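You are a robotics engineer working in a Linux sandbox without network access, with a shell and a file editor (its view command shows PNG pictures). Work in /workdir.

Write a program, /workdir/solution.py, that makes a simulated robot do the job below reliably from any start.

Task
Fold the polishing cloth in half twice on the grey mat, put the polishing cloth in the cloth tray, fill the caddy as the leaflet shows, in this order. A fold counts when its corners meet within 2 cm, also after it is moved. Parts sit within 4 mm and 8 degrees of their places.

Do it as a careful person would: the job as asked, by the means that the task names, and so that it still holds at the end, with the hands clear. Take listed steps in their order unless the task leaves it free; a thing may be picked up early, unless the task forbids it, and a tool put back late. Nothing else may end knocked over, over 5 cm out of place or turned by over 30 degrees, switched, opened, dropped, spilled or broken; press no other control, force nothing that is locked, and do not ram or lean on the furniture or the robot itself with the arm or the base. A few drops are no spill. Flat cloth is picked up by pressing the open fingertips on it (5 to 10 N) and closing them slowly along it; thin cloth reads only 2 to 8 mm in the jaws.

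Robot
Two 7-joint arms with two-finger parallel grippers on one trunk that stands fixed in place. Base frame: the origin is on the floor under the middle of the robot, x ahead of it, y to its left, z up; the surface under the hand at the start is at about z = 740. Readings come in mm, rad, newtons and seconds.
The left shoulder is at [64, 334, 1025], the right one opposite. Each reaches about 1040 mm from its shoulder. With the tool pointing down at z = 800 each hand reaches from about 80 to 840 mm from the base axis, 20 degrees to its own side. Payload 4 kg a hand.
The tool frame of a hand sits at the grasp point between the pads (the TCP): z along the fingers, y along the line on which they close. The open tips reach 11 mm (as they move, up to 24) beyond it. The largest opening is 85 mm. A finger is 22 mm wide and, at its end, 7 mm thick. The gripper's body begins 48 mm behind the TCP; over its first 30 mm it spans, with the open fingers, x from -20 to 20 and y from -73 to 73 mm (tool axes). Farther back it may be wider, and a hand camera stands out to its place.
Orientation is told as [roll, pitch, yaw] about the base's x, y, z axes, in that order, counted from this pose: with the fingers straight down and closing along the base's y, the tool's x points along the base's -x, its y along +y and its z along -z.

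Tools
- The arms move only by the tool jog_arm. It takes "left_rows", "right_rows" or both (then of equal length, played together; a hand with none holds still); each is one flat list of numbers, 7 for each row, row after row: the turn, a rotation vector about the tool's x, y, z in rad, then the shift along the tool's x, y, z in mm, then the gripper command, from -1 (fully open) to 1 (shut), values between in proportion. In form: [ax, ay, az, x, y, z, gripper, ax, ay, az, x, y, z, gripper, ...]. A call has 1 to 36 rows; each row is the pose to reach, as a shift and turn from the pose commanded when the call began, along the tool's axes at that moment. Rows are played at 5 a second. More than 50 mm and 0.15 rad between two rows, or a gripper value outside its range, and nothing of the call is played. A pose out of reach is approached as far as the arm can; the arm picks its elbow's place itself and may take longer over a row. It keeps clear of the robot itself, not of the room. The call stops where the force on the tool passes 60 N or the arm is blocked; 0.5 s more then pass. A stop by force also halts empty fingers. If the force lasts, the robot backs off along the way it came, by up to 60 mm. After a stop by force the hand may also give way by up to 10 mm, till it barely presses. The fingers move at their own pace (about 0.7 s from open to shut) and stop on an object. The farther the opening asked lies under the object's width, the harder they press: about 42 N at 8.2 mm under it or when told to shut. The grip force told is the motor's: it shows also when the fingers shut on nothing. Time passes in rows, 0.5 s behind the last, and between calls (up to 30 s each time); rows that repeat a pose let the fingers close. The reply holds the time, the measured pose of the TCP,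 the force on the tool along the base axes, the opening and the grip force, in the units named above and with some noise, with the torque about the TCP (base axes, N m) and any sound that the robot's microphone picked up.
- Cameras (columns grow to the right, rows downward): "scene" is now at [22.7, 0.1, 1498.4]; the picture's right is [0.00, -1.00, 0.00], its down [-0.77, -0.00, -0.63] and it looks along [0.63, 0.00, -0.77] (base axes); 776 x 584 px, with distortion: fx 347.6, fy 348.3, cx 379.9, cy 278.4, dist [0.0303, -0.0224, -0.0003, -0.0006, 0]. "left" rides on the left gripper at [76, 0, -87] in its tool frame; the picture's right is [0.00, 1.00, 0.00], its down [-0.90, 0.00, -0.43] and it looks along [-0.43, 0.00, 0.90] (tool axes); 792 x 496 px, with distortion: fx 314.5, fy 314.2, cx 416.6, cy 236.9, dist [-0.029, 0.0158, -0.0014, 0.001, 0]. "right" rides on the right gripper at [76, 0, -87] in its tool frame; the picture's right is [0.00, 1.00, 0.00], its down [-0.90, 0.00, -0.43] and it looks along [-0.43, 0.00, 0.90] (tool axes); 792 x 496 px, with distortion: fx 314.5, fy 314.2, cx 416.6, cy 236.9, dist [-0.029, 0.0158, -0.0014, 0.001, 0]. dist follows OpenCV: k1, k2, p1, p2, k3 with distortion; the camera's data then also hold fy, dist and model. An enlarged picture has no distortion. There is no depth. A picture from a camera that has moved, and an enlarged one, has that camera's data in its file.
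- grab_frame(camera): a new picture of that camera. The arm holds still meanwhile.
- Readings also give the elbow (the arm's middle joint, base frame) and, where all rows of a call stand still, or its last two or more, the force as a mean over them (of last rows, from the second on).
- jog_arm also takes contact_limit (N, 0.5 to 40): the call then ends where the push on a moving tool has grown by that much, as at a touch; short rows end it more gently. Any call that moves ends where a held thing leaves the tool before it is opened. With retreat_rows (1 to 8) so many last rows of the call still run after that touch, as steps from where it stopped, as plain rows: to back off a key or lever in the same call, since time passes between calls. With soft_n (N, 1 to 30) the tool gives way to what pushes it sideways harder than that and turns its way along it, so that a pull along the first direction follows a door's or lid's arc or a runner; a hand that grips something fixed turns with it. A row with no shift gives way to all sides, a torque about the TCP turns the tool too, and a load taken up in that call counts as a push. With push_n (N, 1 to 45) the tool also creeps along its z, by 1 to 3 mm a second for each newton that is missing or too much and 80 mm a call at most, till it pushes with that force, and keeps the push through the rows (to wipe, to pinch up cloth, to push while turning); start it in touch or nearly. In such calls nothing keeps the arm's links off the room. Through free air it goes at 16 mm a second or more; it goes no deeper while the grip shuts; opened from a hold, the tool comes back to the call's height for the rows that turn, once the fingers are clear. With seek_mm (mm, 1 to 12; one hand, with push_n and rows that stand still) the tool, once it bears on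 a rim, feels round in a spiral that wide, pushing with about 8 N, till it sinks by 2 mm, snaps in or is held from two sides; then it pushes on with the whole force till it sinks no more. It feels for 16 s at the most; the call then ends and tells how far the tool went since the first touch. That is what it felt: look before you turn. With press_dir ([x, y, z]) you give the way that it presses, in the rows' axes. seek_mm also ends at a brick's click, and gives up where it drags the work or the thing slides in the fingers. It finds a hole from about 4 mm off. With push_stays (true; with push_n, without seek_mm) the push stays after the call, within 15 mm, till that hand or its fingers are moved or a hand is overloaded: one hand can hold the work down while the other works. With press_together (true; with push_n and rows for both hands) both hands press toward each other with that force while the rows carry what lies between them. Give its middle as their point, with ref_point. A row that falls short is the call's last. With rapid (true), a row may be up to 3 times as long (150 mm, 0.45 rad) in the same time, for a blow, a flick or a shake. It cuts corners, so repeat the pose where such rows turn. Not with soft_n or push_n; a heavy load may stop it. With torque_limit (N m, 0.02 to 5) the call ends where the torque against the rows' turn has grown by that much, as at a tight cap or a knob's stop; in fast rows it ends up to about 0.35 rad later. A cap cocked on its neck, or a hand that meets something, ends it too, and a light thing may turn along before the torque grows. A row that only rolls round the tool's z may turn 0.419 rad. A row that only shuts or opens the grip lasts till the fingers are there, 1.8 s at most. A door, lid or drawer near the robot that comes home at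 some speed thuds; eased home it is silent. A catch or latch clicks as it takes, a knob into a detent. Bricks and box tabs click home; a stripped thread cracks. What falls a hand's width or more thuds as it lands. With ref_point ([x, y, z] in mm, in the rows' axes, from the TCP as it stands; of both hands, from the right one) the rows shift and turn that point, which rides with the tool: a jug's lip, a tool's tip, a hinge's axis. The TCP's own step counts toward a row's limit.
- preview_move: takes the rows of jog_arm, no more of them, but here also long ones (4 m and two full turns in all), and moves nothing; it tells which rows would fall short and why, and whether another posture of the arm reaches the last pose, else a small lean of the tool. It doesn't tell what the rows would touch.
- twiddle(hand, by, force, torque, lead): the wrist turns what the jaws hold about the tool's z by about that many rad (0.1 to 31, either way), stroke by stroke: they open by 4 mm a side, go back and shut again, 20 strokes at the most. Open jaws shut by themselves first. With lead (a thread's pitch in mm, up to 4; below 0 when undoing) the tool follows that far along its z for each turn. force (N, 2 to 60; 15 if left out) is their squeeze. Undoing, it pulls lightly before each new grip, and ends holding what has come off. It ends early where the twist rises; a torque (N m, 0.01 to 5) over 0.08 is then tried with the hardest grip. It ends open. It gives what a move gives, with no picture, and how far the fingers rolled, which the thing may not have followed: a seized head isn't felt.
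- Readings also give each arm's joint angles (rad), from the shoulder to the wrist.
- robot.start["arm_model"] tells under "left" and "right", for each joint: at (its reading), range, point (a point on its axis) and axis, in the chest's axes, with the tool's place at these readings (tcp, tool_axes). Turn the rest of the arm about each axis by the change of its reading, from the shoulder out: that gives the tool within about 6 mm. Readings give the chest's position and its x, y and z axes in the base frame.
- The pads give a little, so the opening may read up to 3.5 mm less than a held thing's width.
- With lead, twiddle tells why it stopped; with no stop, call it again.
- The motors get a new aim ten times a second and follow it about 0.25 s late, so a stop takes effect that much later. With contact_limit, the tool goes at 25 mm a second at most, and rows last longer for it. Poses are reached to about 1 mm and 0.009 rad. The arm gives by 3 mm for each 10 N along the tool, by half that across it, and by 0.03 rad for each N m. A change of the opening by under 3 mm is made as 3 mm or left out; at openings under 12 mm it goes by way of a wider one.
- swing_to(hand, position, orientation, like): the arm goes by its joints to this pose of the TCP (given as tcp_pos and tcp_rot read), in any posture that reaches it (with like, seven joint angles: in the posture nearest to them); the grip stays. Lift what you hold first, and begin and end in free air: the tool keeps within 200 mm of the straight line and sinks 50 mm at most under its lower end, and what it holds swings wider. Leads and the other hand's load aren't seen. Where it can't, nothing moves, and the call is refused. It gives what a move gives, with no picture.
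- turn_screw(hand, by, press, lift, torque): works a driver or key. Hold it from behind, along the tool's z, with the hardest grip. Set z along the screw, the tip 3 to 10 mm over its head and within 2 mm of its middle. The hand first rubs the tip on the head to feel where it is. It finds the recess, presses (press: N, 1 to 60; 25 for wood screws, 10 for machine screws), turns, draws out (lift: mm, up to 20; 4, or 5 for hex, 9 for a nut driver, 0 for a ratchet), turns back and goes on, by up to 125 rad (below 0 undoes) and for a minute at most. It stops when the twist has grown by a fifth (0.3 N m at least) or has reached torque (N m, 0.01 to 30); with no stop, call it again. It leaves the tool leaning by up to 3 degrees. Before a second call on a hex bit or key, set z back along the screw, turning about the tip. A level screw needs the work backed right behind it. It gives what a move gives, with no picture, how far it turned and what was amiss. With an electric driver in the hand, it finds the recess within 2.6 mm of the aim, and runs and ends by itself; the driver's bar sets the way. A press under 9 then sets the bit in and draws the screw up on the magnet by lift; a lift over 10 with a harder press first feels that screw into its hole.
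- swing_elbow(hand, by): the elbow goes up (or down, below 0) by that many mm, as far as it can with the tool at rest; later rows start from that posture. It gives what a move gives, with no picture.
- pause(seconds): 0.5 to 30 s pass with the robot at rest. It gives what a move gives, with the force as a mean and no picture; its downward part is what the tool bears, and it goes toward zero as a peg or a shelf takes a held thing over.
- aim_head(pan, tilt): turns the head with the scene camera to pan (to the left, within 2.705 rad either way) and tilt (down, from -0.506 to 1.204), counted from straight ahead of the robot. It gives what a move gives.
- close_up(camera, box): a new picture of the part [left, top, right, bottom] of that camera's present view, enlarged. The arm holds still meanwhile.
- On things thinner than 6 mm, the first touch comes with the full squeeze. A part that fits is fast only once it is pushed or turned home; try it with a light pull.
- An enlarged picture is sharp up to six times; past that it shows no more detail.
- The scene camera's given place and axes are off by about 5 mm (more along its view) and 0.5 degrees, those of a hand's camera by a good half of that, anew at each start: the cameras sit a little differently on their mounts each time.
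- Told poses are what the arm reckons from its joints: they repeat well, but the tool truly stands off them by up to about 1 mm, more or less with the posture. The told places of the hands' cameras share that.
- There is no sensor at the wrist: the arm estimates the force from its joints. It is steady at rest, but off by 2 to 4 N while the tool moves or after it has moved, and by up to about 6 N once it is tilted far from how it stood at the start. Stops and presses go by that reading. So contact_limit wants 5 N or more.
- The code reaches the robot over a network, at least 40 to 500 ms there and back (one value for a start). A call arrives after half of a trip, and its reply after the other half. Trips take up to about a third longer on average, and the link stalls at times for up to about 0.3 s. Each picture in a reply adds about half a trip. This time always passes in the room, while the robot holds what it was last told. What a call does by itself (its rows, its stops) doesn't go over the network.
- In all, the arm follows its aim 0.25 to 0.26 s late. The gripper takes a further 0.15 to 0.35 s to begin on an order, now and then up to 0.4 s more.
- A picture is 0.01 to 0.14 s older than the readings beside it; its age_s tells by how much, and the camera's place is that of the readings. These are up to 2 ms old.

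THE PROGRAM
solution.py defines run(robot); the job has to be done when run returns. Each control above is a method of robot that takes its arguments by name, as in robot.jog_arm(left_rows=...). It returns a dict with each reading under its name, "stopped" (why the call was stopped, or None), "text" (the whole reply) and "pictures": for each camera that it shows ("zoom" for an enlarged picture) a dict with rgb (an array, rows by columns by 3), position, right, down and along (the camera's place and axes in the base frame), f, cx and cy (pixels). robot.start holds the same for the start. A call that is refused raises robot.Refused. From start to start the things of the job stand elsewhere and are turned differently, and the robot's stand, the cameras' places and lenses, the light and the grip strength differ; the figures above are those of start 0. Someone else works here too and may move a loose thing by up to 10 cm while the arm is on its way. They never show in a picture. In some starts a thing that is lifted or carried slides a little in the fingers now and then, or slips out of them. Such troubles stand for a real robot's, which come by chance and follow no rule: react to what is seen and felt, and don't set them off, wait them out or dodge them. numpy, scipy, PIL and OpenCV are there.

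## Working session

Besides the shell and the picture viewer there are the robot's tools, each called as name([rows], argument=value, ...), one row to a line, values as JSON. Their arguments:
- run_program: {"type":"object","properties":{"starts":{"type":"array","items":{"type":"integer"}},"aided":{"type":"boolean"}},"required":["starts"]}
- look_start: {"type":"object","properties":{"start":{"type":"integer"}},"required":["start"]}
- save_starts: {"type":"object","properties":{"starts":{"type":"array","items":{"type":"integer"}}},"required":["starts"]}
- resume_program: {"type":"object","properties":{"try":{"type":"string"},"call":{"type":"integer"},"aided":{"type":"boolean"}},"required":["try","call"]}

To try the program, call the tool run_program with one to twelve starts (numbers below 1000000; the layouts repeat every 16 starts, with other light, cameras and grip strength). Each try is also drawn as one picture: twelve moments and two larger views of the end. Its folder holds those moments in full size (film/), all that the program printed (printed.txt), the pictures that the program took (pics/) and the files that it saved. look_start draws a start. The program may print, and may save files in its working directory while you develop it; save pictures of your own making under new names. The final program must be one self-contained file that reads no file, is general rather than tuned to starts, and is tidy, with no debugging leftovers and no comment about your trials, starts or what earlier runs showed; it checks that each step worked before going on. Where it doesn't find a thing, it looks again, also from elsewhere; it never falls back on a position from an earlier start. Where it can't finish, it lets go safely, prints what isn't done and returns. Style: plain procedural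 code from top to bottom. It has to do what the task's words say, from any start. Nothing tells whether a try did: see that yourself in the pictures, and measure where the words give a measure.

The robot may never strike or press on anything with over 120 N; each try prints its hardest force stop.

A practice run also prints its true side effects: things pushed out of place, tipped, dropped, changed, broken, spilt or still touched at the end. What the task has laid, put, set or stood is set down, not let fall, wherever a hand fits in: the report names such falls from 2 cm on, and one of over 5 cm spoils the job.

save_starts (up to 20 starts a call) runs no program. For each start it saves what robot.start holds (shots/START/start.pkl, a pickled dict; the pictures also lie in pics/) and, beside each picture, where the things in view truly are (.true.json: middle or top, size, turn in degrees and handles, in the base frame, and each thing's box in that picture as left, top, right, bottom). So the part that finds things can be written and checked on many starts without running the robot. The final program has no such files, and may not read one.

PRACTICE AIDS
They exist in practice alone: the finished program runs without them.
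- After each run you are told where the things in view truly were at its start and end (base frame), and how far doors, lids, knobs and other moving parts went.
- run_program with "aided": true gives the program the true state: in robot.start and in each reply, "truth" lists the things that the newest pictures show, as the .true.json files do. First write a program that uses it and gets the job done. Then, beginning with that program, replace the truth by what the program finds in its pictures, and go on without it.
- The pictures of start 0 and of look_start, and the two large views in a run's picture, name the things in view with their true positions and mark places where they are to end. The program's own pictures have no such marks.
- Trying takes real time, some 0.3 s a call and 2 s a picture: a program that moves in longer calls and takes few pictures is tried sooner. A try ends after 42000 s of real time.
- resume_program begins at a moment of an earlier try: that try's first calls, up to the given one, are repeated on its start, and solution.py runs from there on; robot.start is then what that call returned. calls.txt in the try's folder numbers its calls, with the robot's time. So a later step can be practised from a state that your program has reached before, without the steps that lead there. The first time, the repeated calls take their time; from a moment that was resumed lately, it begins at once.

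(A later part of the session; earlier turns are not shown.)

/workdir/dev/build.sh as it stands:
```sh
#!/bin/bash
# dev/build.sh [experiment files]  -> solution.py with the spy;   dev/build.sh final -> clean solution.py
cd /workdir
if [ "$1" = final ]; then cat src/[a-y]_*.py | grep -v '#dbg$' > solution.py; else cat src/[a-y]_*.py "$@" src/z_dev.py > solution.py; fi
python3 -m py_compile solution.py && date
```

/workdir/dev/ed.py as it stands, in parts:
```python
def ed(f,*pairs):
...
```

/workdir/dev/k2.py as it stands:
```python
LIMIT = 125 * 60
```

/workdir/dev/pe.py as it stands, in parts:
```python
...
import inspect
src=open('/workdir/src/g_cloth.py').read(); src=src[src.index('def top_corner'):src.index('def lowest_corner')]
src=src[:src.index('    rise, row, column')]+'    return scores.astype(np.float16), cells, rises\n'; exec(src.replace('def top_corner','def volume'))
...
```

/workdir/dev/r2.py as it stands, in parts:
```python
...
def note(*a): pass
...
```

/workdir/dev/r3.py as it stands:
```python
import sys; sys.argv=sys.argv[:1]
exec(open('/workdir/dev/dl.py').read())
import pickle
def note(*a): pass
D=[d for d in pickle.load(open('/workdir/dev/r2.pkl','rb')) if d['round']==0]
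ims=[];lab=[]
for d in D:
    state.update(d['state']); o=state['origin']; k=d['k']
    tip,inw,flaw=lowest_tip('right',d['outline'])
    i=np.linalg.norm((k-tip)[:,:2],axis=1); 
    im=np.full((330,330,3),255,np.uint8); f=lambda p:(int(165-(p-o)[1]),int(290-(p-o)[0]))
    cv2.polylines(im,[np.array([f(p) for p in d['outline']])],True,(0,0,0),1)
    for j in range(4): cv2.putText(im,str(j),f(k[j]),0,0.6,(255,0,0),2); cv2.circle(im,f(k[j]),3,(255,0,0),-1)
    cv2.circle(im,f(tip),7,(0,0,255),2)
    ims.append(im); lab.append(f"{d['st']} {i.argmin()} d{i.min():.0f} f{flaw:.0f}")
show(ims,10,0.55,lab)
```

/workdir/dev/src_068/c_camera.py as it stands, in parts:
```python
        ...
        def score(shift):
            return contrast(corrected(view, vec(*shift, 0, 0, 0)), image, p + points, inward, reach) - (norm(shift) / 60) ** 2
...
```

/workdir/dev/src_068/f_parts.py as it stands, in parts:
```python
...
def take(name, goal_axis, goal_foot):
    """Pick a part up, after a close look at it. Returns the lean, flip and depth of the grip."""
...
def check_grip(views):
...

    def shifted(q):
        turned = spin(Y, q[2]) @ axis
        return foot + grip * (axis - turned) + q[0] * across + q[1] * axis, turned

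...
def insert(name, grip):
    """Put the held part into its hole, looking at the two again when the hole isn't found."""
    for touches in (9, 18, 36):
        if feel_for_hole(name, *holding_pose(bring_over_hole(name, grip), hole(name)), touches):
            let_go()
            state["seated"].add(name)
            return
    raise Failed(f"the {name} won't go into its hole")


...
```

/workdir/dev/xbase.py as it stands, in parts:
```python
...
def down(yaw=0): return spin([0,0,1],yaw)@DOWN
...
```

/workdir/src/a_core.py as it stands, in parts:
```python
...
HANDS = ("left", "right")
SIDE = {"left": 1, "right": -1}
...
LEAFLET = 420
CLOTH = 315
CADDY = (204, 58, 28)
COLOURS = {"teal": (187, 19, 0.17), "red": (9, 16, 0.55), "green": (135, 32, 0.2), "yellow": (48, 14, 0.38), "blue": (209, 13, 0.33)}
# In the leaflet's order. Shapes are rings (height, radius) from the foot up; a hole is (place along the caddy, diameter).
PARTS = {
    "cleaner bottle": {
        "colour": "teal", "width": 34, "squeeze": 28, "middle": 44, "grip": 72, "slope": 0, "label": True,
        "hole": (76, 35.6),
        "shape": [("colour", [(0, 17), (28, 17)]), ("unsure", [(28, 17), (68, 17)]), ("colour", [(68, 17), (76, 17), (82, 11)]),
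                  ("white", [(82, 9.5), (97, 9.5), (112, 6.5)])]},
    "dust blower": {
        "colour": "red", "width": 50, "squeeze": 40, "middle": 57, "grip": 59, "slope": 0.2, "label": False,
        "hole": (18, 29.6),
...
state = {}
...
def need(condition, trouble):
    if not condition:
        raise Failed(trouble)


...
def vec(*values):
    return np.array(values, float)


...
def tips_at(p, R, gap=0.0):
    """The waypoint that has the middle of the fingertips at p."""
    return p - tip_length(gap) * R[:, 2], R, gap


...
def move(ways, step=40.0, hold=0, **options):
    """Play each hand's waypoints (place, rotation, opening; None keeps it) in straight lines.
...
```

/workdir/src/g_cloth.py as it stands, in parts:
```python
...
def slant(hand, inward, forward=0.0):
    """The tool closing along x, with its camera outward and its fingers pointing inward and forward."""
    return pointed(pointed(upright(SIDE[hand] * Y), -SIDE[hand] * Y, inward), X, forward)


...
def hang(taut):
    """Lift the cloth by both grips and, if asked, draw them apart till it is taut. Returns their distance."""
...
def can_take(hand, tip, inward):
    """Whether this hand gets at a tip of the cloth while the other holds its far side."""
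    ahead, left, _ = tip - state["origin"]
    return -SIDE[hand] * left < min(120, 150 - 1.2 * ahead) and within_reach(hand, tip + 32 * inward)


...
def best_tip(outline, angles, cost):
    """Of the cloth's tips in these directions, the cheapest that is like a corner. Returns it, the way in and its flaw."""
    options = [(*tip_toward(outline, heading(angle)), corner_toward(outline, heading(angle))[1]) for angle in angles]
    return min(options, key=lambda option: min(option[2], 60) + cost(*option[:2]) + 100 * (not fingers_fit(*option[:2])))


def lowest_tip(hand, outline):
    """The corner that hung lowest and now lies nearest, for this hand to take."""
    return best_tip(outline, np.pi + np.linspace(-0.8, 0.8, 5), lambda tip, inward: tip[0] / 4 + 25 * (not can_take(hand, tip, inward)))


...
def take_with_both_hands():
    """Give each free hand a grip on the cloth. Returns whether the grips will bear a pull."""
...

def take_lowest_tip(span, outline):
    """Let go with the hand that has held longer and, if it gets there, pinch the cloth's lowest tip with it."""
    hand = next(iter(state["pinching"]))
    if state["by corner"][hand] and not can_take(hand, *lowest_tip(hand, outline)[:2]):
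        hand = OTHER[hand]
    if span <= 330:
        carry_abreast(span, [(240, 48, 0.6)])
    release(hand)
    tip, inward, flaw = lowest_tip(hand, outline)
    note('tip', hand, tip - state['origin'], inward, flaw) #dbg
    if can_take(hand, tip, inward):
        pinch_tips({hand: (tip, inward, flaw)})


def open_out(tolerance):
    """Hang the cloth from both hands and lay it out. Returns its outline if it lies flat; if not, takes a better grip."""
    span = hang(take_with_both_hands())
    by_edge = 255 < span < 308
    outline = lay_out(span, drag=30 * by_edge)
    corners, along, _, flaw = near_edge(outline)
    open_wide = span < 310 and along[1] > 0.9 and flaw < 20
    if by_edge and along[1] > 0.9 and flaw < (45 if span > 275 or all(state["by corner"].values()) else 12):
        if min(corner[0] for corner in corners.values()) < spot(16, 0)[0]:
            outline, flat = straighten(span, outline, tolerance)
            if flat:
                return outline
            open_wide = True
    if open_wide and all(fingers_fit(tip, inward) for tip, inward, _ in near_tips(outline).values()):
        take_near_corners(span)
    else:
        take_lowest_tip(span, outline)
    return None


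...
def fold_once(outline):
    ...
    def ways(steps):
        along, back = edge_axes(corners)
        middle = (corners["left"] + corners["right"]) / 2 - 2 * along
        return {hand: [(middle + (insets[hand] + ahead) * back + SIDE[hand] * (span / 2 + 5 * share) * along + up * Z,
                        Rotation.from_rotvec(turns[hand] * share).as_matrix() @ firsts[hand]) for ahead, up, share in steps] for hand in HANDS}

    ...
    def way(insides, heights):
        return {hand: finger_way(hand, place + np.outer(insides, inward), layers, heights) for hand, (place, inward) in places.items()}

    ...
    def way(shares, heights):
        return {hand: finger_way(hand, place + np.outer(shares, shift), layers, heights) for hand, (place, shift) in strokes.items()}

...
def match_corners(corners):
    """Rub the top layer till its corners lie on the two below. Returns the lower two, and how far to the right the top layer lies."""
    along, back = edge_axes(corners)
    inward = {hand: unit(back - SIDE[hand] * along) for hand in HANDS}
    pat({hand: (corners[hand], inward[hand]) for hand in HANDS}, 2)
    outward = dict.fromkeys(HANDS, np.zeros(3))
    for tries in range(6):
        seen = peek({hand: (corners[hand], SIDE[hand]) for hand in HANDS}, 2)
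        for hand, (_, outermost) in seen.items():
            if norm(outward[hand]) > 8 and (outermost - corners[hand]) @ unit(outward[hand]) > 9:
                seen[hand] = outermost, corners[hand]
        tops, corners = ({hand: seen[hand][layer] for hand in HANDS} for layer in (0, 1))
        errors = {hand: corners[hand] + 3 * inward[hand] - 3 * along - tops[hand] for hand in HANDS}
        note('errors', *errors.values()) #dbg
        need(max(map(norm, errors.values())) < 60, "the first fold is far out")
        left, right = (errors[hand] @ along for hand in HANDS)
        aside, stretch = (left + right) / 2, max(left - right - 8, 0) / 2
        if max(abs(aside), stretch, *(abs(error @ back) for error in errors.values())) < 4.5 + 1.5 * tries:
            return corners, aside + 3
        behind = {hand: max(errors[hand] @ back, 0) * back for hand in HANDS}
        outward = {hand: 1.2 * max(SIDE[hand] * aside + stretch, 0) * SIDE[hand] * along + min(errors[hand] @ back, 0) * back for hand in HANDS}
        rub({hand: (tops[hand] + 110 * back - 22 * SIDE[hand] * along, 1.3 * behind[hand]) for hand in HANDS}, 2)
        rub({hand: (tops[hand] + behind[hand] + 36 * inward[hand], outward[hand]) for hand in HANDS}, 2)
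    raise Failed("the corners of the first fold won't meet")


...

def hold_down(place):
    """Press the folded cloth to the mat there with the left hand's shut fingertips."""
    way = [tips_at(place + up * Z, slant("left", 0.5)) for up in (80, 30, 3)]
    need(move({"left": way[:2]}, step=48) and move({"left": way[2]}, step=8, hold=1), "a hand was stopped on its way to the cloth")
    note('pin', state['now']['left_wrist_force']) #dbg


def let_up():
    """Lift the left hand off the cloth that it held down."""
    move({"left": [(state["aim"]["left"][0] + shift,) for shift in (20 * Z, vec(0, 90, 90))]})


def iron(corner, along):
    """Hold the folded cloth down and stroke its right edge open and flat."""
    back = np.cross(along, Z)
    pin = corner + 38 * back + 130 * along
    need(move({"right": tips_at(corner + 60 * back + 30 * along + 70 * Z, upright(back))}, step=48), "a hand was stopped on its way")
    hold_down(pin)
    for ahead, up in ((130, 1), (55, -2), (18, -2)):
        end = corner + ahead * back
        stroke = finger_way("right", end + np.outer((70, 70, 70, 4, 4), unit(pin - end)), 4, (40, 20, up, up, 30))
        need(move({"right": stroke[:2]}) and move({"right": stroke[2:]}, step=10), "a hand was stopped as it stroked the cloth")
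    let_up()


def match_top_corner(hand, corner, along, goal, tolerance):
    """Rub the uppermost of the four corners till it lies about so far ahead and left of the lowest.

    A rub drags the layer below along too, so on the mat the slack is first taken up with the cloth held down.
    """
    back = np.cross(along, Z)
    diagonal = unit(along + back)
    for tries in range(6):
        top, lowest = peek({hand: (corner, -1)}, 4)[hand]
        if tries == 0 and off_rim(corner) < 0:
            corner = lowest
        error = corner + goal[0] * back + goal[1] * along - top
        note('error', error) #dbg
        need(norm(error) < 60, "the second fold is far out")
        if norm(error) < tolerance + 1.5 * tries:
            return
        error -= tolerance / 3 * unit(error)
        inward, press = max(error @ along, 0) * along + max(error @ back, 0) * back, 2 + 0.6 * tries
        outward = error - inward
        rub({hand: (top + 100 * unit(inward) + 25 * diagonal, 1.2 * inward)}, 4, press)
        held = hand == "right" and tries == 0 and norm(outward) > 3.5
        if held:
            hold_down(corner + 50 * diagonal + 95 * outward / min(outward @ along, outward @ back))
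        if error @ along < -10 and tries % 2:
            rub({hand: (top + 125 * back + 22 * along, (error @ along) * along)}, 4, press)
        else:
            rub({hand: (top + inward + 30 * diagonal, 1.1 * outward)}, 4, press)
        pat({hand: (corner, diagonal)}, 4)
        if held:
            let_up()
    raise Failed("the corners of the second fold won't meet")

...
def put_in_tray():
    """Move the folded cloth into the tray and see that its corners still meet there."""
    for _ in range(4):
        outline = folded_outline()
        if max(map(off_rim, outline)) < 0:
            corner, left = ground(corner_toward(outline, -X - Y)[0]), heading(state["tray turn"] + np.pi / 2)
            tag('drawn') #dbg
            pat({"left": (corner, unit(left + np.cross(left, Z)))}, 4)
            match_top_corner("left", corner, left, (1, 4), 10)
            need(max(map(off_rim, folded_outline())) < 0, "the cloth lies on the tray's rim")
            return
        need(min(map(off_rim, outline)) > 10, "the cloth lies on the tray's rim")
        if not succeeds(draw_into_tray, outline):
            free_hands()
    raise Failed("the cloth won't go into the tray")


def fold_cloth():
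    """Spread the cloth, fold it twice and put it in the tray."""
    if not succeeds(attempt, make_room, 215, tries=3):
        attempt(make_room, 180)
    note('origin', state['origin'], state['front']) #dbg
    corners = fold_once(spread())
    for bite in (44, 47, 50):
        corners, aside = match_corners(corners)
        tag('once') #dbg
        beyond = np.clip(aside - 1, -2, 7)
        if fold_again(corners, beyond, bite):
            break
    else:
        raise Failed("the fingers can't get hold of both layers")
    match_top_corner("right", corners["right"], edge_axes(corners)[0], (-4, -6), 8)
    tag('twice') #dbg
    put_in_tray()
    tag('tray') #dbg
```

```bash
cd /workdir; cat > /tmp/e1.py <<'E'
exec(open('/workdir/dev/ed.py').read())
ed('g_cloth.py',
'''def lowest_tip(hand, outline):
    """The corner that hung lowest and now lies nearest, for this hand to take."""
    return best_tip(outline, np.pi + np.linspace(-0.8, 0.8, 5), lambda tip, inward: tip[0] / 4 + 25 * (not can_take(hand, tip, inward)))
''','''def lowest_tip(hand, outline, own_side=False):
    """The corner that hung lowest and now lies nearest, for this hand to take; if asked, the one on the hand's own side."""
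    angles = -SIDE[hand] * np.linspace(0.4, 0.66, 3) if own_side else np.linspace(-0.8, 0.8, 5)
    return best_tip(outline, np.pi + angles, lambda tip, inward: tip[0] / 4 + 25 * (not can_take(hand, tip, inward)))
''',
('def take_lowest_tip(span, outline):','    if span <= 330:\n'),
'''def take_lowest_tip(span, outline, own_side):
    """Let go with one hand and, if it gets there, pinch the cloth's lowest tip with it.

    That is the hand that has held longer, unless it has a corner and the other is better placed or holds the opposite one.
    """
    hand, other = state["pinching"]
    reaches = {either: can_take(either, *lowest_tip(either, outline)[:2]) for either in HANDS}
    if state["by corner"][hand] and (not reaches[hand] or span > 330 and reaches[other]):
        hand = other
''',
'    tip, inward, flaw = lowest_tip(hand, outline)\n','    tip, inward, flaw = lowest_tip(hand, outline, own_side)\n',
'    span = hang(take_with_both_hands())\n','    firm = take_with_both_hands()\n    span = hang(firm)\n',
'        take_lowest_tip(span, outline)\n','        take_lowest_tip(span, outline, own_side=not firm)\n',
'/ 2 - 2 * along\n','/ 2 - LEAD * along\n',
'+ 3 * inward[hand] - 3 * along - tops','+ 3 * inward[hand] - LEAD * along - tops',
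'if max(abs(aside), stretch,','if max(1.3 * abs(aside), stretch,',
'return corners, aside + 3','return corners, aside + LEAD',
'''        outward = {hand: 1.2 * max(SIDE[hand] * aside + stretch, 0) * SIDE[hand] * along + min(errors[hand] @ back, 0) * back for hand in HANDS}
''','''        sideways = {hand: SIDE[hand] * np.interp(SIDE[hand] * aside + stretch, (0, 3, 60), (0, 5.5, 72)) for hand in HANDS}
        outward = {hand: sideways[hand] * along + min(errors[hand] @ back, 0) * back for hand in HANDS}
''',
'beyond = np.clip(aside - 1, -2, 7)','beyond = np.clip(aside - 4, -2, 7)',
'''    """Rub the uppermost of the four corners till it lies about so far ahead and left of the lowest.

    A rub drags the layer below along too, so on the mat the slack is first taken up with the cloth held down.
    """
''','''    """Rub the uppermost of the four corners till it lies about so far ahead and left of the lowest."""
''',
('        held = hand == "right"','        if error @ along < -10'),'',
'''        if held:
            let_up()
''','',
'(-4, -6), 8)','(-3, -3), 11)',
'(1, 4), 10)','(1, 3), 10)',
('def hold_down(place):','def iron('),'',
'''    hold_down(pin)
''','''    way = [tips_at(pin + up * Z, slant("left", 0.5)) for up in (80, 30, 3)]
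    need(move({"left": way[:2]}, step=48) and move({"left": way[2]}, step=8, hold=1), "a hand was stopped on its way to the cloth")
    note('pin', state['now']['left_wrist_force']) #dbg
''',
'''stroked the cloth")
    let_up()
''','''stroked the cloth")
    move({"left": [(way[2][0] + shift,) for shift in (20 * Z, vec(0, 90, 90))]})
''')
ed('a_core.py','CLOTH = 315\n','CLOTH = 315\nLEAD = 6  # The first fold lays its top layer this far to the right, as the second fold draws it back.\n','"squeeze": 40','"squeeze": 35')
ed('f_parts.py','for touches in (9, 18, 36):','for touches in (5, 9) if PARTS[name]["slope"] else (9, 18):',
'''    def shifted(q):
''','''    scores = [score for score in scores if score(p + R @ foot, R @ axis) > -0.5]

    def shifted(q):
''')
E
cat dev/ed.py; grep -n 'slope' src/*.py | cut -c1-170; grep -n -A14 '^def part_matcher' src/*.py | cut -c1-200;  grep -n -A26 '^def matcher' src/*.py | cut -c1-200; grep -h '^grip' runs/068_*/out.txt | awk '{print $2,$(NF-1),$NF}' | sort | awk '{a[$1]=a[$1]" "$3"/"$2} END{for(k in a) print k, a[k]}' | cut -c1-330
```

```text
def ed(f,*pairs):
    p='/workdir/src/'+f; s=open(p).read()
    for a,b in zip(pairs[::2],pairs[1::2]):
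        if isinstance(a,tuple):
            i=s.index(a[0]); j=s.index(a[1],i) if a[1] else len(s); s=s[:i]+b+s[j:]
        else:
            assert a in s, (f,a); s=s.replace(a,b)
    open(p,'w').write(s)
src/a_core.py:35:        "colour": "teal", "width": 34, "squeeze": 28, "middle": 44, "grip": 72, "slope": 0, "label": True,
src/a_core.py:40:        "colour": "red", "width": 50, "squeeze": 40, "middle": 57, "grip": 59, "slope": 0.2, "label": False,
src/a_core.py:46:        "colour": "green", "width": 24, "squeeze": 19, "middle": 42, "grip": 72, "slope": 0, "label": True,
src/a_core.py:51:        "colour": "yellow", "width": 17, "squeeze": 9, "middle": 42, "grip": 64, "slope": 0, "label": False,
src/a_core.py:225:            slopes = np.hstack([np.cross(axes, at - points) / 1000, axes]).T
src/a_core.py:226:            angles = angles + np.linalg.lstsq(slopes, np.append((p - at) / 1000, turn_between(turned, R)), rcond=0.01)[0]
src/d_things.py:60:    axis = unit(heading(angle) + part["slope"] * Z)
src/d_things.py:111:    slopes = np.gradient(cv2.GaussianBlur(sample(view, view["tone"], cells), (0, 0), 0.7))
src/d_things.py:114:    spectra = rfft2(shown * np.array(slopes) / (np.hypot(*slopes) + 0.04))
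src/g_cloth.py:132:    for slope in (0, -0.4, 0.4, -0.8, 0.8):
src/g_cloth.py:133:        u, w = np.array([across - slope * along, along + slope * across]) / np.hypot(1, slope)
src/g_cloth.py:136:        steps.append(np.maximum(step, -0.4 * step) * (1 - 0.3 * abs(slope)))
src/d_things.py:51:def part_matcher(view, name, pixels, scale, **limits):
src/d_things.py-52-    pieces = [(shade, rings(profile)) for shade, profile in PARTS[name]["shape"]]
src/d_things.py-53-    score = matcher(view, PARTS[name]["colour"], pieces, pixels, 45 * scale, **limits)
src/d_things.py-54-    return lambda foot, axis: score(foot, axes_along(axis))
src/d_things.py-55-
src/d_things.py-56-
src/d_things.py-57-def lying(name, x, y, angle):
src/d_things.py-58-    """The foot and axis of a part that lies on its side with its grip at x, y."""
src/d_things.py-59-    part = PARTS[name]
src/d_things.py-60-    axis = unit(heading(angle) + part["slope"] * Z)
src/d_things.py-61-    return vec(x, y, TABLE + part["width"] / 2) - part["middle"] * axis, axis
src/d_things.py-62-
src/d_things.py-63-
src/d_things.py-64-def on_mat(p, margin=0.0):
src/d_things.py-65-    """Whether a place is on the mat and not behind the leaflet."""
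src/d_things.py:23:def matcher(view, colour, pieces, pixels, margin, area=np.inf, floor=0.0):
src/d_things.py-24-    """A score from 0 to 1 for how well a model, put at a place and turned, covers a patch of its colour.
src/d_things.py-25-
src/d_things.py-26-    The model is a row of convex pieces along its z, each coloured, black, white or of no sure shade.
src/d_things.py-27-    """
src/d_things.py-28-    low = np.maximum(pixels.min(axis=0) - margin, 0).astype(int)
src/d_things.py-29-    high = (pixels.max(axis=0) + margin).astype(int)
src/d_things.py-30-    window = np.s_[low[1]:high[1], low[0]:high[0]]
src/d_things.py-31-    own, value = evidence(view, colour)[window], view["value"][window]
src/d_things.py-32-    dark = np.clip((0.65 - value) / 0.15, -1, 1) * (own < 0.3)
src/d_things.py-33-    white = np.clip((value - 1.1) / 0.15, -1, 1) * (own < 0)
src/d_things.py-34-    shades = ("background", "colour", "black", "white", "unsure")
src/d_things.py-35-    gains = np.stack([0 * own, own, 0.4 * dark, 0.2 * white, 0.4 * np.maximum(own, 0)]).astype(np.float32)
src/d_things.py-36-    shrink = min(1.0, 200 / max(own.shape))
src/d_things.py-37-    gains = np.stack([cv2.resize(gain, None, fx=shrink, fy=shrink, interpolation=cv2.INTER_AREA) for gain in gains])
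src/d_things.py-38-    total = np.clip(np.maximum(gains[1], 0).sum(), floor * shrink ** 2, area * shrink ** 2) + 1
src/d_things.py-39-
src/d_things.py-40-    def score(place, R):
src/d_things.py-41-        canvas = np.zeros(gains.shape[1:], np.uint8)
src/d_things.py-42-        facing = (view["place"] - place) @ R[:, 2] > 50
src/d_things.py-43-        for shade, points in pieces if facing else pieces[::-1]:
src/d_things.py-44-            outline = (project(view, place + points @ R.T) - low + 0.5) * shrink - 0.5
src/d_things.py-45-            hull = cv2.convexHull(np.clip(outline * 16, -3e4, 3e4).astype(np.int32))
src/d_things.py-46-            cv2.fillConvexPoly(canvas, hull, shades.index(shade), shift=4)
src/d_things.py-47-        return float(np.take_along_axis(gains, canvas[None], 0).sum() / total)
src/d_things.py-48-    return score
src/d_things.py-49-
cleaner  -0.17/-0.08 0.22/0.41 0.37/0.60 0.60/0.68 0.54/0.78 0.53/0.80 0.68/0.82 0.68/0.86 0.60/0.96 0.72/1.03 0.79/1.04 0.85/1.06
lens  -0.27/-0.16 -0.94/-0.87 -1.55/-1.23 -1.64/-1.51 -3.11/-2.75 -1.27/0.00 -1.14/0.11 -2.01/0.22 -1.01/0.23 -0.96/0.25 -0.00/0.26 0.19/0.28 0.12/0.46 0.71/0.84 1.01/1.05 1.06/1.14
dust  -0.55/-0.23 -1.28/-0.86 -1.36/-1.07 -1.69/-1.30 -1.75/-1.38 -1.88/0.04 0.61/0.75 0.47/0.78 0.78/0.83 0.90/1.10 0.91/1.12 1.16/1.17 1.18/1.22 1.00/1.27 1.30/1.45 1.44/1.54 1.49/1.55
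swab  -0.15/-0.10 -0.21/-0.17 -0.33/-0.21 0.22/0.24 0.20/0.28 0.28/0.37 0.42/0.50 0.38/0.52 0.41/0.52 0.66/0.74 0.88/0.96 0.99/1.03
```

```bash
cd /workdir; python - <<'E'
s=open('/tmp/e1.py').read()
i=s.index("ed('f_parts.py'")
s=s[:i]+"ed('f_parts.py','for touches in (9, 18, 36):','for touches in (6, 10):')\n"
exec(s)
E
python dev/undef.py; python dev/r3.py; sed -i "s/lowest_tip('right',d\['outline'\])/lowest_tip('right',d['outline'],True)/" dev/r3.py; sed -i 's/^show(ims.*/print(lab)/' dev/r3.py; python dev/r3.py; diff dev/src_068/g_cloth.py src/g_cloth.py | grep '^>' | cut -c1-170
```

```text
unused {'run', 'LOG', 'variant', 'sys', 'LIMIT', 'snap'}
longest 260 lines 2009
['1377 1 d2 f7', '1378 1 d2 f10', '1379 1 d1 f5', '1380 1 d1 f10', '1381 1 d1 f20', '1382 1 d2 f7', '1383 1 d1 f6', '1384 1 d1 f7', '1385 1 d2 f5', '1387 1 d1 f18', '1388 0 d25 f38', '1390 1 d3 f7', '1392 1 d1 f11', '1393 1 d1 f4', '1395 1 d1 f12', '1397 1 d2 f13', '1398 1 d17 f20', '1400 1 d1 f6', '1402 1 d1 f9', '1403 1 d0 f6', '1404 1 d1 f5', '1405 1 d1 f7', '1406 1 d6 f15', '1407 1 d1 f8', '1408 1 d1 f5', '1410 1 d1 f5', '1412 1 d2 f11', '1413 1 d3 f16', '1414 1 d1 f9', '1415 1 d2 f8', '1416 1 d1 f5', '1417 1 d1 f4', '1419 1 d2 f7', '1420 0 d3 f17', '1421 1 d2 f5', '1423 1 d2 f6', '1424 1 d2 f4', '1425 1 d2 f5', '1426 1 d1 f5', '1427 1 d1 f7', '1428 1 d1 f15', '1430 1 d1 f6', '1431 1 d3 f7', '1433 1 d1 f10', '1434 1 d4 f10', '1436 1 d40 f17', '1438 1 d2 f27', '1439 1 d1 f5']
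> def lowest_tip(hand, outline, own_side=False):
>     """The corner that hung lowest and now lies nearest, for this hand to take; if asked, the one on the hand's own side."""
>     angles = -SIDE[hand] * np.linspace(0.4, 0.66, 3) if own_side else np.linspace(-0.8, 0.8, 5)
>     return best_tip(outline, np.pi + angles, lambda tip, inward: tip[0] / 4 + 25 * (not can_take(hand, tip, inward)))
> def take_lowest_tip(span, outline, own_side):
>     """Let go with one hand and, if it gets there, pinch the cloth's lowest tip with it.
> 
>     That is the hand that has held longer, unless it has a corner and the other is better placed or holds the opposite one.
>     """
>     hand, other = state["pinching"]
>     reaches = {either: can_take(either, *lowest_tip(either, outline)[:2]) for either in HANDS}
>     if state["by corner"][hand] and (not reaches[hand] or span > 330 and reaches[other]):
>         hand = other
>     tip, inward, flaw = lowest_tip(hand, outline, own_side)
>     firm = take_with_both_hands()
>     span = hang(firm)
>         take_lowest_tip(span, outline, own_side=not firm)
>         middle = (corners["left"] + corners["right"]) / 2 - LEAD * along
>         errors = {hand: corners[hand] + 3 * inward[hand] - LEAD * along - tops[hand] for hand in HANDS}
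>         if max(1.3 * abs(aside), stretch, *(abs(error @ back) for error in errors.values())) < 4.5 + 1.5 * tries:
>             return corners, aside + LEAD
>         sideways = {hand: SIDE[hand] * np.interp(SIDE[hand] * aside + stretch, (0, 3, 60), (0, 5.5, 72)) for hand in HANDS}
>         outward = {hand: sideways[hand] * along + min(errors[hand] @ back, 0) * back for hand in HANDS}
>     way = [tips_at(pin + up * Z, slant("left", 0.5)) for up in (80, 30, 3)]
>     need(move({"left": way[:2]}, step=48) and move({"left": way[2]}, step=8, hold=1), "a hand was stopped on its way to the cloth")
>     note('pin', state['now']['left_wrist_force']) #dbg
>     move({"left": [(way[2][0] + shift,) for shift in (20 * Z, vec(0, 90, 90))]})
>     """Rub the uppermost of the four corners till it lies about so far ahead and left of the lowest."""
>             match_top_corner("left", corner, left, (1, 3), 10)
>         beyond = np.clip(aside - 4, -2, 7)
>     match_top_corner("right", corners["right"], edge_axes(corners)[0], (-3, -3), 11)
```

```bash
cd /workdir; cp -r src dev/src_069; dev/build.sh dev/k2.py
```

```text
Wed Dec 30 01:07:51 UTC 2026
```

run_program(starts=[1440,1443,1444,1445,1446,1448,1449,1451,1452,1453,1454,1455], aided=true)

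```text
start 1440: the program ran to its end; ended at 661 s after 328 calls; force stops 0; side effects: none; picture: runs/069_start1440/film.png
truly, at the start (base frame, mm): polishing cloth middle [626.0, -17.0, 757.0], its own corners [[721.0, -24.0, 747.0], [672.0, -97.0, 741.0], [537.0, -4.0, 741.0], [664.0, 80.0, 741.0]], 26% lying open; grey mat top [748.0, -35.0, 740.0], turned -90.0 degrees; tray top [618.0, 300.0, 744.0], turned -90.0 degrees; four-hole caddy middle [623.0, -223.0, 754.0], turned 147.0 degrees; cleaner bottle middle [902.0, -445.0, 796.0], turned 73.0 degrees; dust blower middle [618.0, -462.0, 804.0], turned 132.0 degrees; swab tube middle [542.0, -399.0, 782.0], turned 159.0 degrees; lens brush middle [465.0, -322.0, 748.0], turned 77.0 degrees; cloth tray middle [618.0, 300.0, 751.0], turned -90.0 degrees
truly, at the end (base frame, mm): polishing cloth middle [610.0, 304.0, 749.0], its own corners [[536.0, 226.0, 755.0], [537.0, 229.0, 752.0], [540.0, 229.0, 745.0], [543.0, 235.0, 755.0]], 26% lying open; grey mat top [748.0, -35.0, 740.0], turned -90.0 degrees; tray top [618.0, 300.0, 744.0], turned -90.0 degrees; four-hole caddy middle [622.0, -225.0, 754.0], turned 148.0 degrees; cleaner bottle middle [582.0, -289.0, 801.0], turned 73.0 degrees; dust blower middle [612.0, -240.0, 809.0], turned 132.0 degrees; swab tube middle [642.0, -193.0, 787.0], turned -160.0 degrees; lens brush middle [666.0, -154.0, 808.0], turned -5.0 degrees; cloth tray middle [618.0, 300.0, 751.0], turned -90.0 degrees
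spread 12.0
The cloth lies folded twice in the tray and the caddy is filled.

start 1443: the program ran to its end; ended at 626 s after 289 calls; force stops 0; side effects: none; picture: runs/069_start1443/film.png
truly, at the start (base frame, mm): polishing cloth middle [644.0, -39.0, 760.0], its own corners [[731.0, -46.0, 746.0], [662.0, -112.0, 741.0], [558.0, -4.0, 741.0], [709.0, 45.0, 743.0]], 24% lying open; grey mat top [748.0, -35.0, 740.0], turned -90.0 degrees; tray top [618.0, 300.0, 744.0], turned -90.0 degrees; four-hole caddy middle [678.0, -294.0, 754.0], turned -92.0 degrees; cleaner bottle middle [596.0, -136.0, 796.0], turned -25.0 degrees; dust blower middle [868.0, -440.0, 804.0], turned 87.0 degrees; swab tube middle [712.0, -376.0, 782.0], turned -160.0 degrees; lens brush middle [493.0, -279.0, 748.0], turned 68.0 degrees; cloth tray middle [618.0, 300.0, 751.0], turned -90.0 degrees
truly, at the end (base frame, mm): polishing cloth middle [611.0, 302.0, 748.0], its own corners [[538.0, 224.0, 756.0], [539.0, 228.0, 753.0], [539.0, 227.0, 745.0], [535.0, 236.0, 753.0]], 26% lying open; grey mat top [748.0, -35.0, 740.0], turned -90.0 degrees; tray top [618.0, 300.0, 744.0], turned -90.0 degrees; four-hole caddy middle [679.0, -293.0, 754.0], turned -92.0 degrees; cleaner bottle middle [755.0, -294.0, 801.0], turned -26.0 degrees; dust blower middle [696.0, -293.0, 809.0], turned 132.0 degrees; swab tube middle [641.0, -291.0, 787.0], turned -160.0 degrees; lens brush middle [594.0, -289.0, 808.0], turned -45.0 degrees; cloth tray middle [618.0, 300.0, 751.0], turned -90.0 degrees
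spread 12.7
The cloth lies folded twice in the tray and the caddy is filled.

start 1444: the program ran to its end; ended at 600 s after 303 calls; force stops 0; side effects: none; picture: runs/069_start1444/film.png
truly, at the start (base frame, mm): polishing cloth middle [616.0, -192.0, 761.0], its own corners [[698.0, -164.0, 752.0], [664.0, -240.0, 741.0], [502.0, -212.0, 741.0], [618.0, -86.0, 741.0]], 24% lying open; grey mat top [798.0, -135.0, 740.0], turned -90.0 degrees; tray top [668.0, 200.0, 744.0], turned -90.0 degrees; four-hole caddy middle [624.0, -451.0, 754.0], turned 1.0 degrees; cleaner bottle middle [797.0, -432.0, 796.0], turned -145.0 degrees; dust blower middle [705.0, -439.0, 804.0], turned -94.0 degrees; swab tube middle [510.0, -555.0, 782.0], turned -35.0 degrees; lens brush middle [530.0, -341.0, 748.0], turned 62.0 degrees; cloth tray middle [668.0, 200.0, 751.0], turned -90.0 degrees
truly, at the end (base frame, mm): polishing cloth middle [665.0, 205.0, 748.0], its own corners [[597.0, 125.0, 753.0], [593.0, 132.0, 753.0], [594.0, 132.0, 745.0], [595.0, 135.0, 759.0]], 26% lying open; grey mat top [798.0, -135.0, 740.0], turned -90.0 degrees; tray top [668.0, 200.0, 744.0], turned -90.0 degrees; four-hole caddy middle [624.0, -450.0, 754.0], turned 2.0 degrees; cleaner bottle middle [623.0, -374.0, 801.0], turned -100.0 degrees; dust blower middle [625.0, -432.0, 809.0], turned -120.0 degrees; swab tube middle [626.0, -488.0, 787.0], turned -18.0 degrees; lens brush middle [627.0, -535.0, 808.0], turned -93.0 degrees
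spread 14.4
The cloth lies folded twice in the tray and the caddy is filled.

start 1445: the program ran to its end; ended at 802 s after 389 calls; force stops 0; side effects: none; picture: runs/069_start1445/film.png
truly, at the start (base frame, mm): polishing cloth middle [625.0, -4.0, 758.0], its own corners [[704.0, 17.0, 750.0], [672.0, -60.0, 741.0], [512.0, -16.0, 741.0], [623.0, 120.0, 741.0]], 24% lying open; grey mat top [748.0, -35.0, 740.0], turned -90.0 degrees; tray top [618.0, 300.0, 744.0], turned -90.0 degrees; four-hole caddy middle [684.0, -239.0, 754.0], turned -132.0 degrees; cleaner bottle middle [594.0, -427.0, 796.0], turned -114.0 degrees; dust blower middle [781.0, -407.0, 804.0], turned -48.0 degrees; swab tube middle [467.0, -383.0, 782.0], turned 51.0 degrees; lens brush middle [528.0, -268.0, 748.0], turned 121.0 degrees
truly, at the end (base frame, mm): polishing cloth middle [615.0, 293.0, 748.0], its own corners [[546.0, 216.0, 749.0], [547.0, 212.0, 756.0], [542.0, 219.0, 756.0], [547.0, 219.0, 747.0]], 27% lying open; grey mat top [748.0, -35.0, 740.0], turned -90.0 degrees; tray top [618.0, 300.0, 744.0], turned -90.0 degrees; four-hole caddy middle [680.0, -227.0, 754.0], turned -131.0 degrees; cleaner bottle middle [737.0, -276.0, 801.0], turned -83.0 degrees; dust blower middle [693.0, -239.0, 809.0], turned -52.0 degrees; swab tube middle [651.0, -201.0, 787.0], turned 20.0 degrees; lens brush middle [616.0, -172.0, 808.0], turned -82.0 degrees; cloth tray middle [618.0, 300.0, 751.0], turned -90.0 degrees
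spread 11.4
The cloth lies folded twice in the tray and the caddy is filled.

start 1446: the program ran to its end; ended at 689 s after 324 calls; force stops 0; side effects: none; picture: runs/069_start1446/film.png
truly, at the start (base frame, mm): polishing cloth middle [527.0, -50.0, 759.0], its own corners [[617.0, -13.0, 744.0], [589.0, -94.0, 741.0], [423.0, -75.0, 741.0], [511.0, 58.0, 742.0]], 27% lying open; grey mat top [648.0, -35.0, 740.0], turned -90.0 degrees; tray top [518.0, 300.0, 744.0], turned -90.0 degrees; four-hole caddy middle [543.0, -305.0, 754.0], turned -98.0 degrees; cleaner bottle middle [731.0, -423.0, 796.0], turned 19.0 degrees; dust blower middle [376.0, -82.0, 804.0], turned -70.0 degrees; swab tube middle [631.0, -100.0, 782.0], turned -140.0 degrees; lens brush middle [364.0, -304.0, 748.0], turned 113.0 degrees; cloth tray middle [518.0, 300.0, 751.0], turned -90.0 degrees; caddy leaflet middle [838.0, -124.0, 873.0], turned -102.0 degrees
truly, at the end (base frame, mm): polishing cloth middle [515.0, 300.0, 748.0], its own corners [[443.0, 224.0, 759.0], [455.0, 235.0, 747.0], [445.0, 229.0, 746.0], [444.0, 225.0, 765.0]], 25% lying open; grey mat top [648.0, -35.0, 740.0], turned -90.0 degrees; tray top [518.0, 300.0, 744.0], turned -90.0 degrees; four-hole caddy middle [543.0, -305.0, 754.0], turned -98.0 degrees; cleaner bottle middle [619.0, -315.0, 801.0], turned 19.0 degrees; dust blower middle [561.0, -308.0, 809.0], turned -70.0 degrees; swab tube middle [507.0, -300.0, 787.0], turned -139.0 degrees; lens brush middle [459.0, -295.0, 807.0], turned -75.0 degrees; cloth tray middle [518.0, 300.0, 751.0], turned -90.0 degrees; scrap tray middle [588.0, 530.0, 754.0], turned -90.0 degrees
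spread 23.3
The cloth lies folded twice in the tray and the caddy is filled.

start 1448: the program ran to its end; ended at 2162 s after 1088 calls; force stops 0; side effects: none; picture: runs/069_start1448/film.png
truly, at the start (base frame, mm): polishing cloth middle [412.0, -34.0, 760.0], its own corners [[500.0, -40.0, 747.0], [452.0, -116.0, 741.0], [325.0, -32.0, 741.0], [425.0, 73.0, 741.0]], 24% lying open; grey mat top [598.0, -85.0, 740.0], turned -90.0 degrees; tray top [468.0, 250.0, 744.0], turned -90.0 degrees; four-hole caddy middle [412.0, -268.0, 754.0], turned 172.0 degrees; cleaner bottle middle [476.0, -525.0, 796.0], turned -143.0 degrees; dust blower middle [633.0, -353.0, 804.0], turned -52.0 degrees; swab tube middle [603.0, -209.0, 782.0], turned 22.0 degrees; lens brush middle [318.0, -409.0, 748.0], turned 84.0 degrees; cloth tray middle [468.0, 250.0, 751.0], turned -90.0 degrees
truly, at the end (base frame, mm): polishing cloth middle [466.0, 253.0, 748.0], its own corners [[398.0, 174.0, 750.0], [386.0, 185.0, 752.0], [385.0, 190.0, 745.0], [390.0, 186.0, 756.0]], 26% lying open; grey mat top [598.0, -85.0, 740.0], turned -90.0 degrees; tray top [468.0, 250.0, 744.0], turned -90.0 degrees; four-hole caddy middle [368.0, -437.0, 754.0], turned 172.0 degrees; cleaner bottle middle [356.0, -511.0, 801.0], turned -142.0 degrees; dust blower middle [364.0, -454.0, 809.0], turned -141.0 degrees; swab tube middle [373.0, -399.0, 787.0], turned 98.0 degrees; lens brush middle [318.0, -409.0, 748.0], turned 84.0 degrees; cloth tray middle [468.0, 250.0, 751.0], turned -90.0 degrees; scrap tray middle [538.0, 480.0, 754.0], turned -90.0 degrees; controller faceplate middle [498.0, 685.0, 761.0], turned -90.0 degrees; game controller middle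 [474.0, 685.0, 751.0], turned -90.0 degrees
spread 21.2
Stopped because the dust blower won't stay in its hole. Not done: fill the caddy.

start 1449: the program ran to its end; ended at 769 s after 374 calls; force stops 0; side effects: none; picture: runs/069_start1449/film.png
truly, at the start (base frame, mm): polishing cloth middle [455.0, 22.0, 759.0], its own corners [[541.0, 63.0, 747.0], [518.0, -21.0, 741.0], [366.0, -10.0, 741.0], [432.0, 128.0, 745.0]], 27% lying open; grey mat top [648.0, -35.0, 740.0], turned -90.0 degrees; tray top [518.0, 300.0, 744.0], turned -90.0 degrees; four-hole caddy middle [509.0, -289.0, 754.0], turned 20.0 degrees; cleaner bottle middle [670.0, -252.0, 796.0], turned 63.0 degrees; dust blower middle [672.0, -358.0, 804.0], turned -29.0 degrees; swab tube middle [361.0, -166.0, 782.0], turned 105.0 degrees; lens brush middle [385.0, -339.0, 748.0], turned 96.0 degrees; cloth tray middle [518.0, 300.0, 751.0], turned -90.0 degrees
truly, at the end (base frame, mm): polishing cloth middle [504.0, 300.0, 752.0], its own corners [[432.0, 235.0, 755.0], [450.0, 242.0, 747.0], [458.0, 233.0, 745.0], [432.0, 232.0, 762.0]], 23% lying open; grey mat top [648.0, -35.0, 740.0], turned -90.0 degrees; tray top [518.0, 300.0, 744.0], turned -90.0 degrees; four-hole caddy middle [513.0, -289.0, 754.0], turned 20.0 degrees; cleaner bottle middle [488.0, -216.0, 801.0], turned 63.0 degrees; dust blower middle [507.0, -271.0, 809.0], turned 163.0 degrees; swab tube middle [525.0, -324.0, 787.0], turned 59.0 degrees; lens brush middle [541.0, -368.0, 808.0], turned -47.0 degrees; cloth tray middle [518.0, 300.0, 751.0], turned -90.0 degrees; scrap tray middle [588.0, 530.0, 754.0], turned -90.0 degrees
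spread 31.1
The cloth lies folded twice in the tray and the caddy is filled.

start 1451: the program ran to its end; ended at 791 s after 400 calls; force stops 0; side effects: none; picture: runs/069_start1451/film.png
truly, at the start (base frame, mm): polishing cloth middle [580.0, -143.0, 759.0], its own corners [[667.0, -138.0, 748.0], [622.0, -206.0, 741.0], [493.0, -136.0, 741.0], [590.0, -27.0, 741.0]], 23% lying open; grey mat top [748.0, -85.0, 740.0], turned -90.0 degrees; tray top [618.0, 250.0, 744.0], turned -90.0 degrees; four-hole caddy middle [676.0, -361.0, 754.0], turned 83.0 degrees; cleaner bottle middle [447.0, -476.0, 796.0], turned 16.0 degrees; dust blower middle [660.0, -467.0, 804.0], turned 33.0 degrees; swab tube middle [569.0, -499.0, 782.0], turned -175.0 degrees; lens brush middle [504.0, -390.0, 748.0], turned 84.0 degrees; cloth tray middle [618.0, 250.0, 751.0], turned -90.0 degrees
truly, at the end (base frame, mm): polishing cloth middle [617.0, 246.0, 748.0], its own corners [[550.0, 165.0, 753.0], [548.0, 166.0, 745.0], [545.0, 176.0, 757.0], [548.0, 167.0, 753.0]], 26% lying open; grey mat top [748.0, -85.0, 740.0], turned -90.0 degrees; tray top [618.0, 250.0, 744.0], turned -90.0 degrees; four-hole caddy middle [677.0, -361.0, 754.0], turned 83.0 degrees; cleaner bottle middle [602.0, -352.0, 801.0], turned 17.0 degrees; dust blower middle [660.0, -359.0, 809.0], turned -11.0 degrees; swab tube middle [715.0, -366.0, 787.0], turned -95.0 degrees; lens brush middle [761.0, -373.0, 808.0], turned -105.0 degrees; cloth tray middle [618.0, 250.0, 751.0], turned -90.0 degrees
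spread 15.9
The cloth lies folded twice in the tray and the caddy is filled.

start 1452: the program ran to its end; ended at 855 s after 439 calls; force stops 0; side effects: none; picture: runs/069_start1452/film.png
truly, at the start (base frame, mm): polishing cloth middle [531.0, -3.0, 763.0], its own corners [[602.0, 21.0, 757.0], [569.0, -65.0, 741.0], [445.0, 12.0, 741.0], [533.0, 108.0, 743.0]], 22% lying open; grey mat top [748.0, -35.0, 740.0], turned -90.0 degrees; tray top [618.0, 300.0, 744.0], turned -90.0 degrees; four-hole caddy middle [708.0, -204.0, 754.0], turned 126.0 degrees; cleaner bottle middle [813.0, -341.0, 796.0], turned -93.0 degrees; dust blower middle [644.0, -396.0, 804.0], turned -154.0 degrees; swab tube middle [471.0, -452.0, 782.0], turned -99.0 degrees; lens brush middle [529.0, -400.0, 748.0], turned 104.0 degrees; cloth tray middle [618.0, 300.0, 751.0], turned -90.0 degrees
truly, at the end (base frame, mm): polishing cloth middle [614.0, 316.0, 750.0], its own corners [[548.0, 237.0, 746.0], [550.0, 242.0, 745.0], [540.0, 243.0, 749.0], [568.0, 293.0, 749.0]], 26% lying open; grey mat top [748.0, -35.0, 740.0], turned -90.0 degrees; tray top [618.0, 300.0, 744.0], turned -90.0 degrees; four-hole caddy middle [708.0, -224.0, 754.0], turned 127.0 degrees; cleaner bottle middle [648.0, -270.0, 801.0], turned -124.0 degrees; dust blower middle [693.0, -234.0, 809.0], turned 160.0 degrees; swab tube middle [738.0, -201.0, 787.0], turned 36.0 degrees; lens brush middle [775.0, -174.0, 808.0], turned -60.0 degrees; cloth tray middle [618.0, 300.0, 751.0], turned -90.0 degrees
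spread 59.5
The cloth lies folded twice in the tray and the caddy is filled.

start 1453: the program ran to its end; ended at 957 s after 471 calls; force stops 0; side effects: none; picture: runs/069_start1453/film.png
truly, at the start (base frame, mm): polishing cloth middle [519.0, -161.0, 759.0], its own corners [[606.0, -150.0, 752.0], [581.0, -222.0, 742.0], [439.0, -176.0, 741.0], [517.0, -57.0, 742.0]], 24% lying open; grey mat top [698.0, -135.0, 740.0], turned -90.0 degrees; tray top [568.0, 200.0, 744.0], turned -90.0 degrees; four-hole caddy middle [618.0, -433.0, 754.0], turned -78.0 degrees; cleaner bottle middle [652.0, -546.0, 796.0], turned 134.0 degrees; dust blower middle [486.0, -547.0, 804.0], turned -171.0 degrees; swab tube middle [551.0, -285.0, 782.0], turned -48.0 degrees; lens brush middle [405.0, -412.0, 748.0], turned 71.0 degrees; cloth tray middle [568.0, 200.0, 751.0], turned -90.0 degrees
truly, at the end (base frame, mm): polishing cloth middle [570.0, 201.0, 750.0], its own corners [[493.0, 135.0, 755.0], [492.0, 158.0, 751.0], [506.0, 128.0, 748.0], [513.0, 106.0, 748.0]], 27% lying open; grey mat top [698.0, -135.0, 740.0], turned -90.0 degrees; tray top [568.0, 200.0, 744.0], turned -90.0 degrees; four-hole caddy middle [618.0, -432.0, 754.0], turned -78.0 degrees; cleaner bottle middle [692.0, -415.0, 801.0], turned 135.0 degrees; dust blower middle [635.0, -428.0, 809.0], turned -66.0 degrees; swab tube middle [582.0, -440.0, 787.0], turned -48.0 degrees; lens brush middle [536.0, -450.0, 808.0], turned -94.0 degrees; scrap tray middle [638.0, 430.0, 754.0], turned -90.0 degrees; new thumb stick middle [595.0, 612.0, 766.0], turned -90.0 degrees; cloth tray middle [568.0, 200.0, 751.0], turned -90.0 degrees; game controller middle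 [574.0, 635.0, 751.0], turned -90.0 degrees; controller faceplate middle [598.0, 635.0, 761.0], turned -90.0 degrees; new thumb stick middle [595.0, 658.0, 766.0], turned -90.0 degrees
spread 56.2
The cloth lies folded twice in the tray and the caddy is filled.

start 1454: the program ran to its end; ended at 569 s after 277 calls; force stops 0; side effects: none; picture: runs/069_start1454/film.png
truly, at the start (base frame, mm): polishing cloth middle [563.0, -33.0, 759.0], its own corners [[649.0, -15.0, 743.0], [618.0, -108.0, 742.0], [484.0, -33.0, 741.0], [527.0, 87.0, 741.0]], 28% lying open; grey mat top [698.0, -85.0, 740.0], turned -90.0 degrees; tray top [568.0, 250.0, 744.0], turned -90.0 degrees; four-hole caddy middle [666.0, -343.0, 754.0], turned 112.0 degrees; cleaner bottle middle [579.0, -508.0, 796.0], turned 113.0 degrees; dust blower middle [503.0, -362.0, 804.0], turned 32.0 degrees; swab tube middle [458.0, -501.0, 782.0], turned 83.0 degrees; lens brush middle [427.0, -301.0, 748.0], turned 107.0 degrees; cloth tray middle [568.0, 250.0, 751.0], turned -90.0 degrees
truly, at the end (base frame, mm): polishing cloth middle [571.0, 248.0, 749.0], its own corners [[501.0, 176.0, 755.0], [504.0, 169.0, 748.0], [507.0, 168.0, 748.0], [506.0, 166.0, 750.0]], 26% lying open; grey mat top [698.0, -85.0, 740.0], turned -90.0 degrees; tray top [568.0, 250.0, 744.0], turned -90.0 degrees; four-hole caddy middle [667.0, -342.0, 754.0], turned 112.0 degrees; cleaner bottle middle [597.0, -369.0, 801.0], turned 114.0 degrees; dust blower middle [651.0, -349.0, 809.0], turned -28.0 degrees; swab tube middle [702.0, -328.0, 787.0], turned 38.0 degrees; lens brush middle [745.0, -311.0, 808.0], turned -74.0 degrees; cloth tray middle [568.0, 250.0, 751.0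], turned -90.0 degrees; scrap tray middle [638.0, 480.0, 754.0], turned -90.0 degrees; new thumb stick middle [595.0, 662.0, 766.0], turned -90.0 degrees
spread 12.2
The cloth lies folded twice in the tray and the caddy is filled.

start 1455: the program ran to its end; ended at 653 s after 320 calls; force stops 0; side effects: none; picture: runs/069_start1455/film.png
truly, at the start (base frame, mm): polishing cloth middle [548.0, -62.0, 758.0], its own corners [[627.0, -19.0, 746.0], [628.0, -106.0, 741.0], [474.0, -89.0, 741.0], [516.0, 40.0, 743.0]], 24% lying open; grey mat top [698.0, -35.0, 740.0], turned -90.0 degrees; tray top [568.0, 300.0, 744.0], turned -90.0 degrees; four-hole caddy middle [602.0, -316.0, 754.0], turned -89.0 degrees; cleaner bottle middle [510.0, -247.0, 796.0], turned -87.0 degrees; dust blower middle [711.0, -158.0, 804.0], turned -52.0 degrees; swab tube middle [657.0, -406.0, 782.0], turned 143.0 degrees; lens brush middle [438.0, -262.0, 748.0], turned 96.0 degrees; cloth tray middle [568.0, 300.0, 751.0], turned -90.0 degrees; caddy leaflet middle [880.0, -70.0, 873.0], turned -93.0 degrees
truly, at the end (base frame, mm): polishing cloth middle [565.0, 298.0, 749.0], its own corners [[534.0, 245.0, 749.0], [498.0, 211.0, 750.0], [487.0, 223.0, 745.0], [492.0, 233.0, 755.0]], 27% lying open; grey mat top [698.0, -35.0, 740.0], turned -90.0 degrees; tray top [568.0, 300.0, 744.0], turned -90.0 degrees; four-hole caddy middle [602.0, -316.0, 754.0], turned -89.0 degrees; cleaner bottle middle [679.0, -315.0, 801.0], turned -85.0 degrees; dust blower middle [619.0, -315.0, 809.0], turned -37.0 degrees; swab tube middle [565.0, -317.0, 787.0], turned 144.0 degrees; lens brush middle [519.0, -318.0, 808.0], turned -45.0 degrees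; cloth tray middle [568.0, 300.0, 751.0], turned -90.0 degrees; scrap tray middle [638.0, 530.0, 754.0], turned -90.0 degrees
spread 52.0
The cloth lies folded twice in the tray and the caddy is filled.
```

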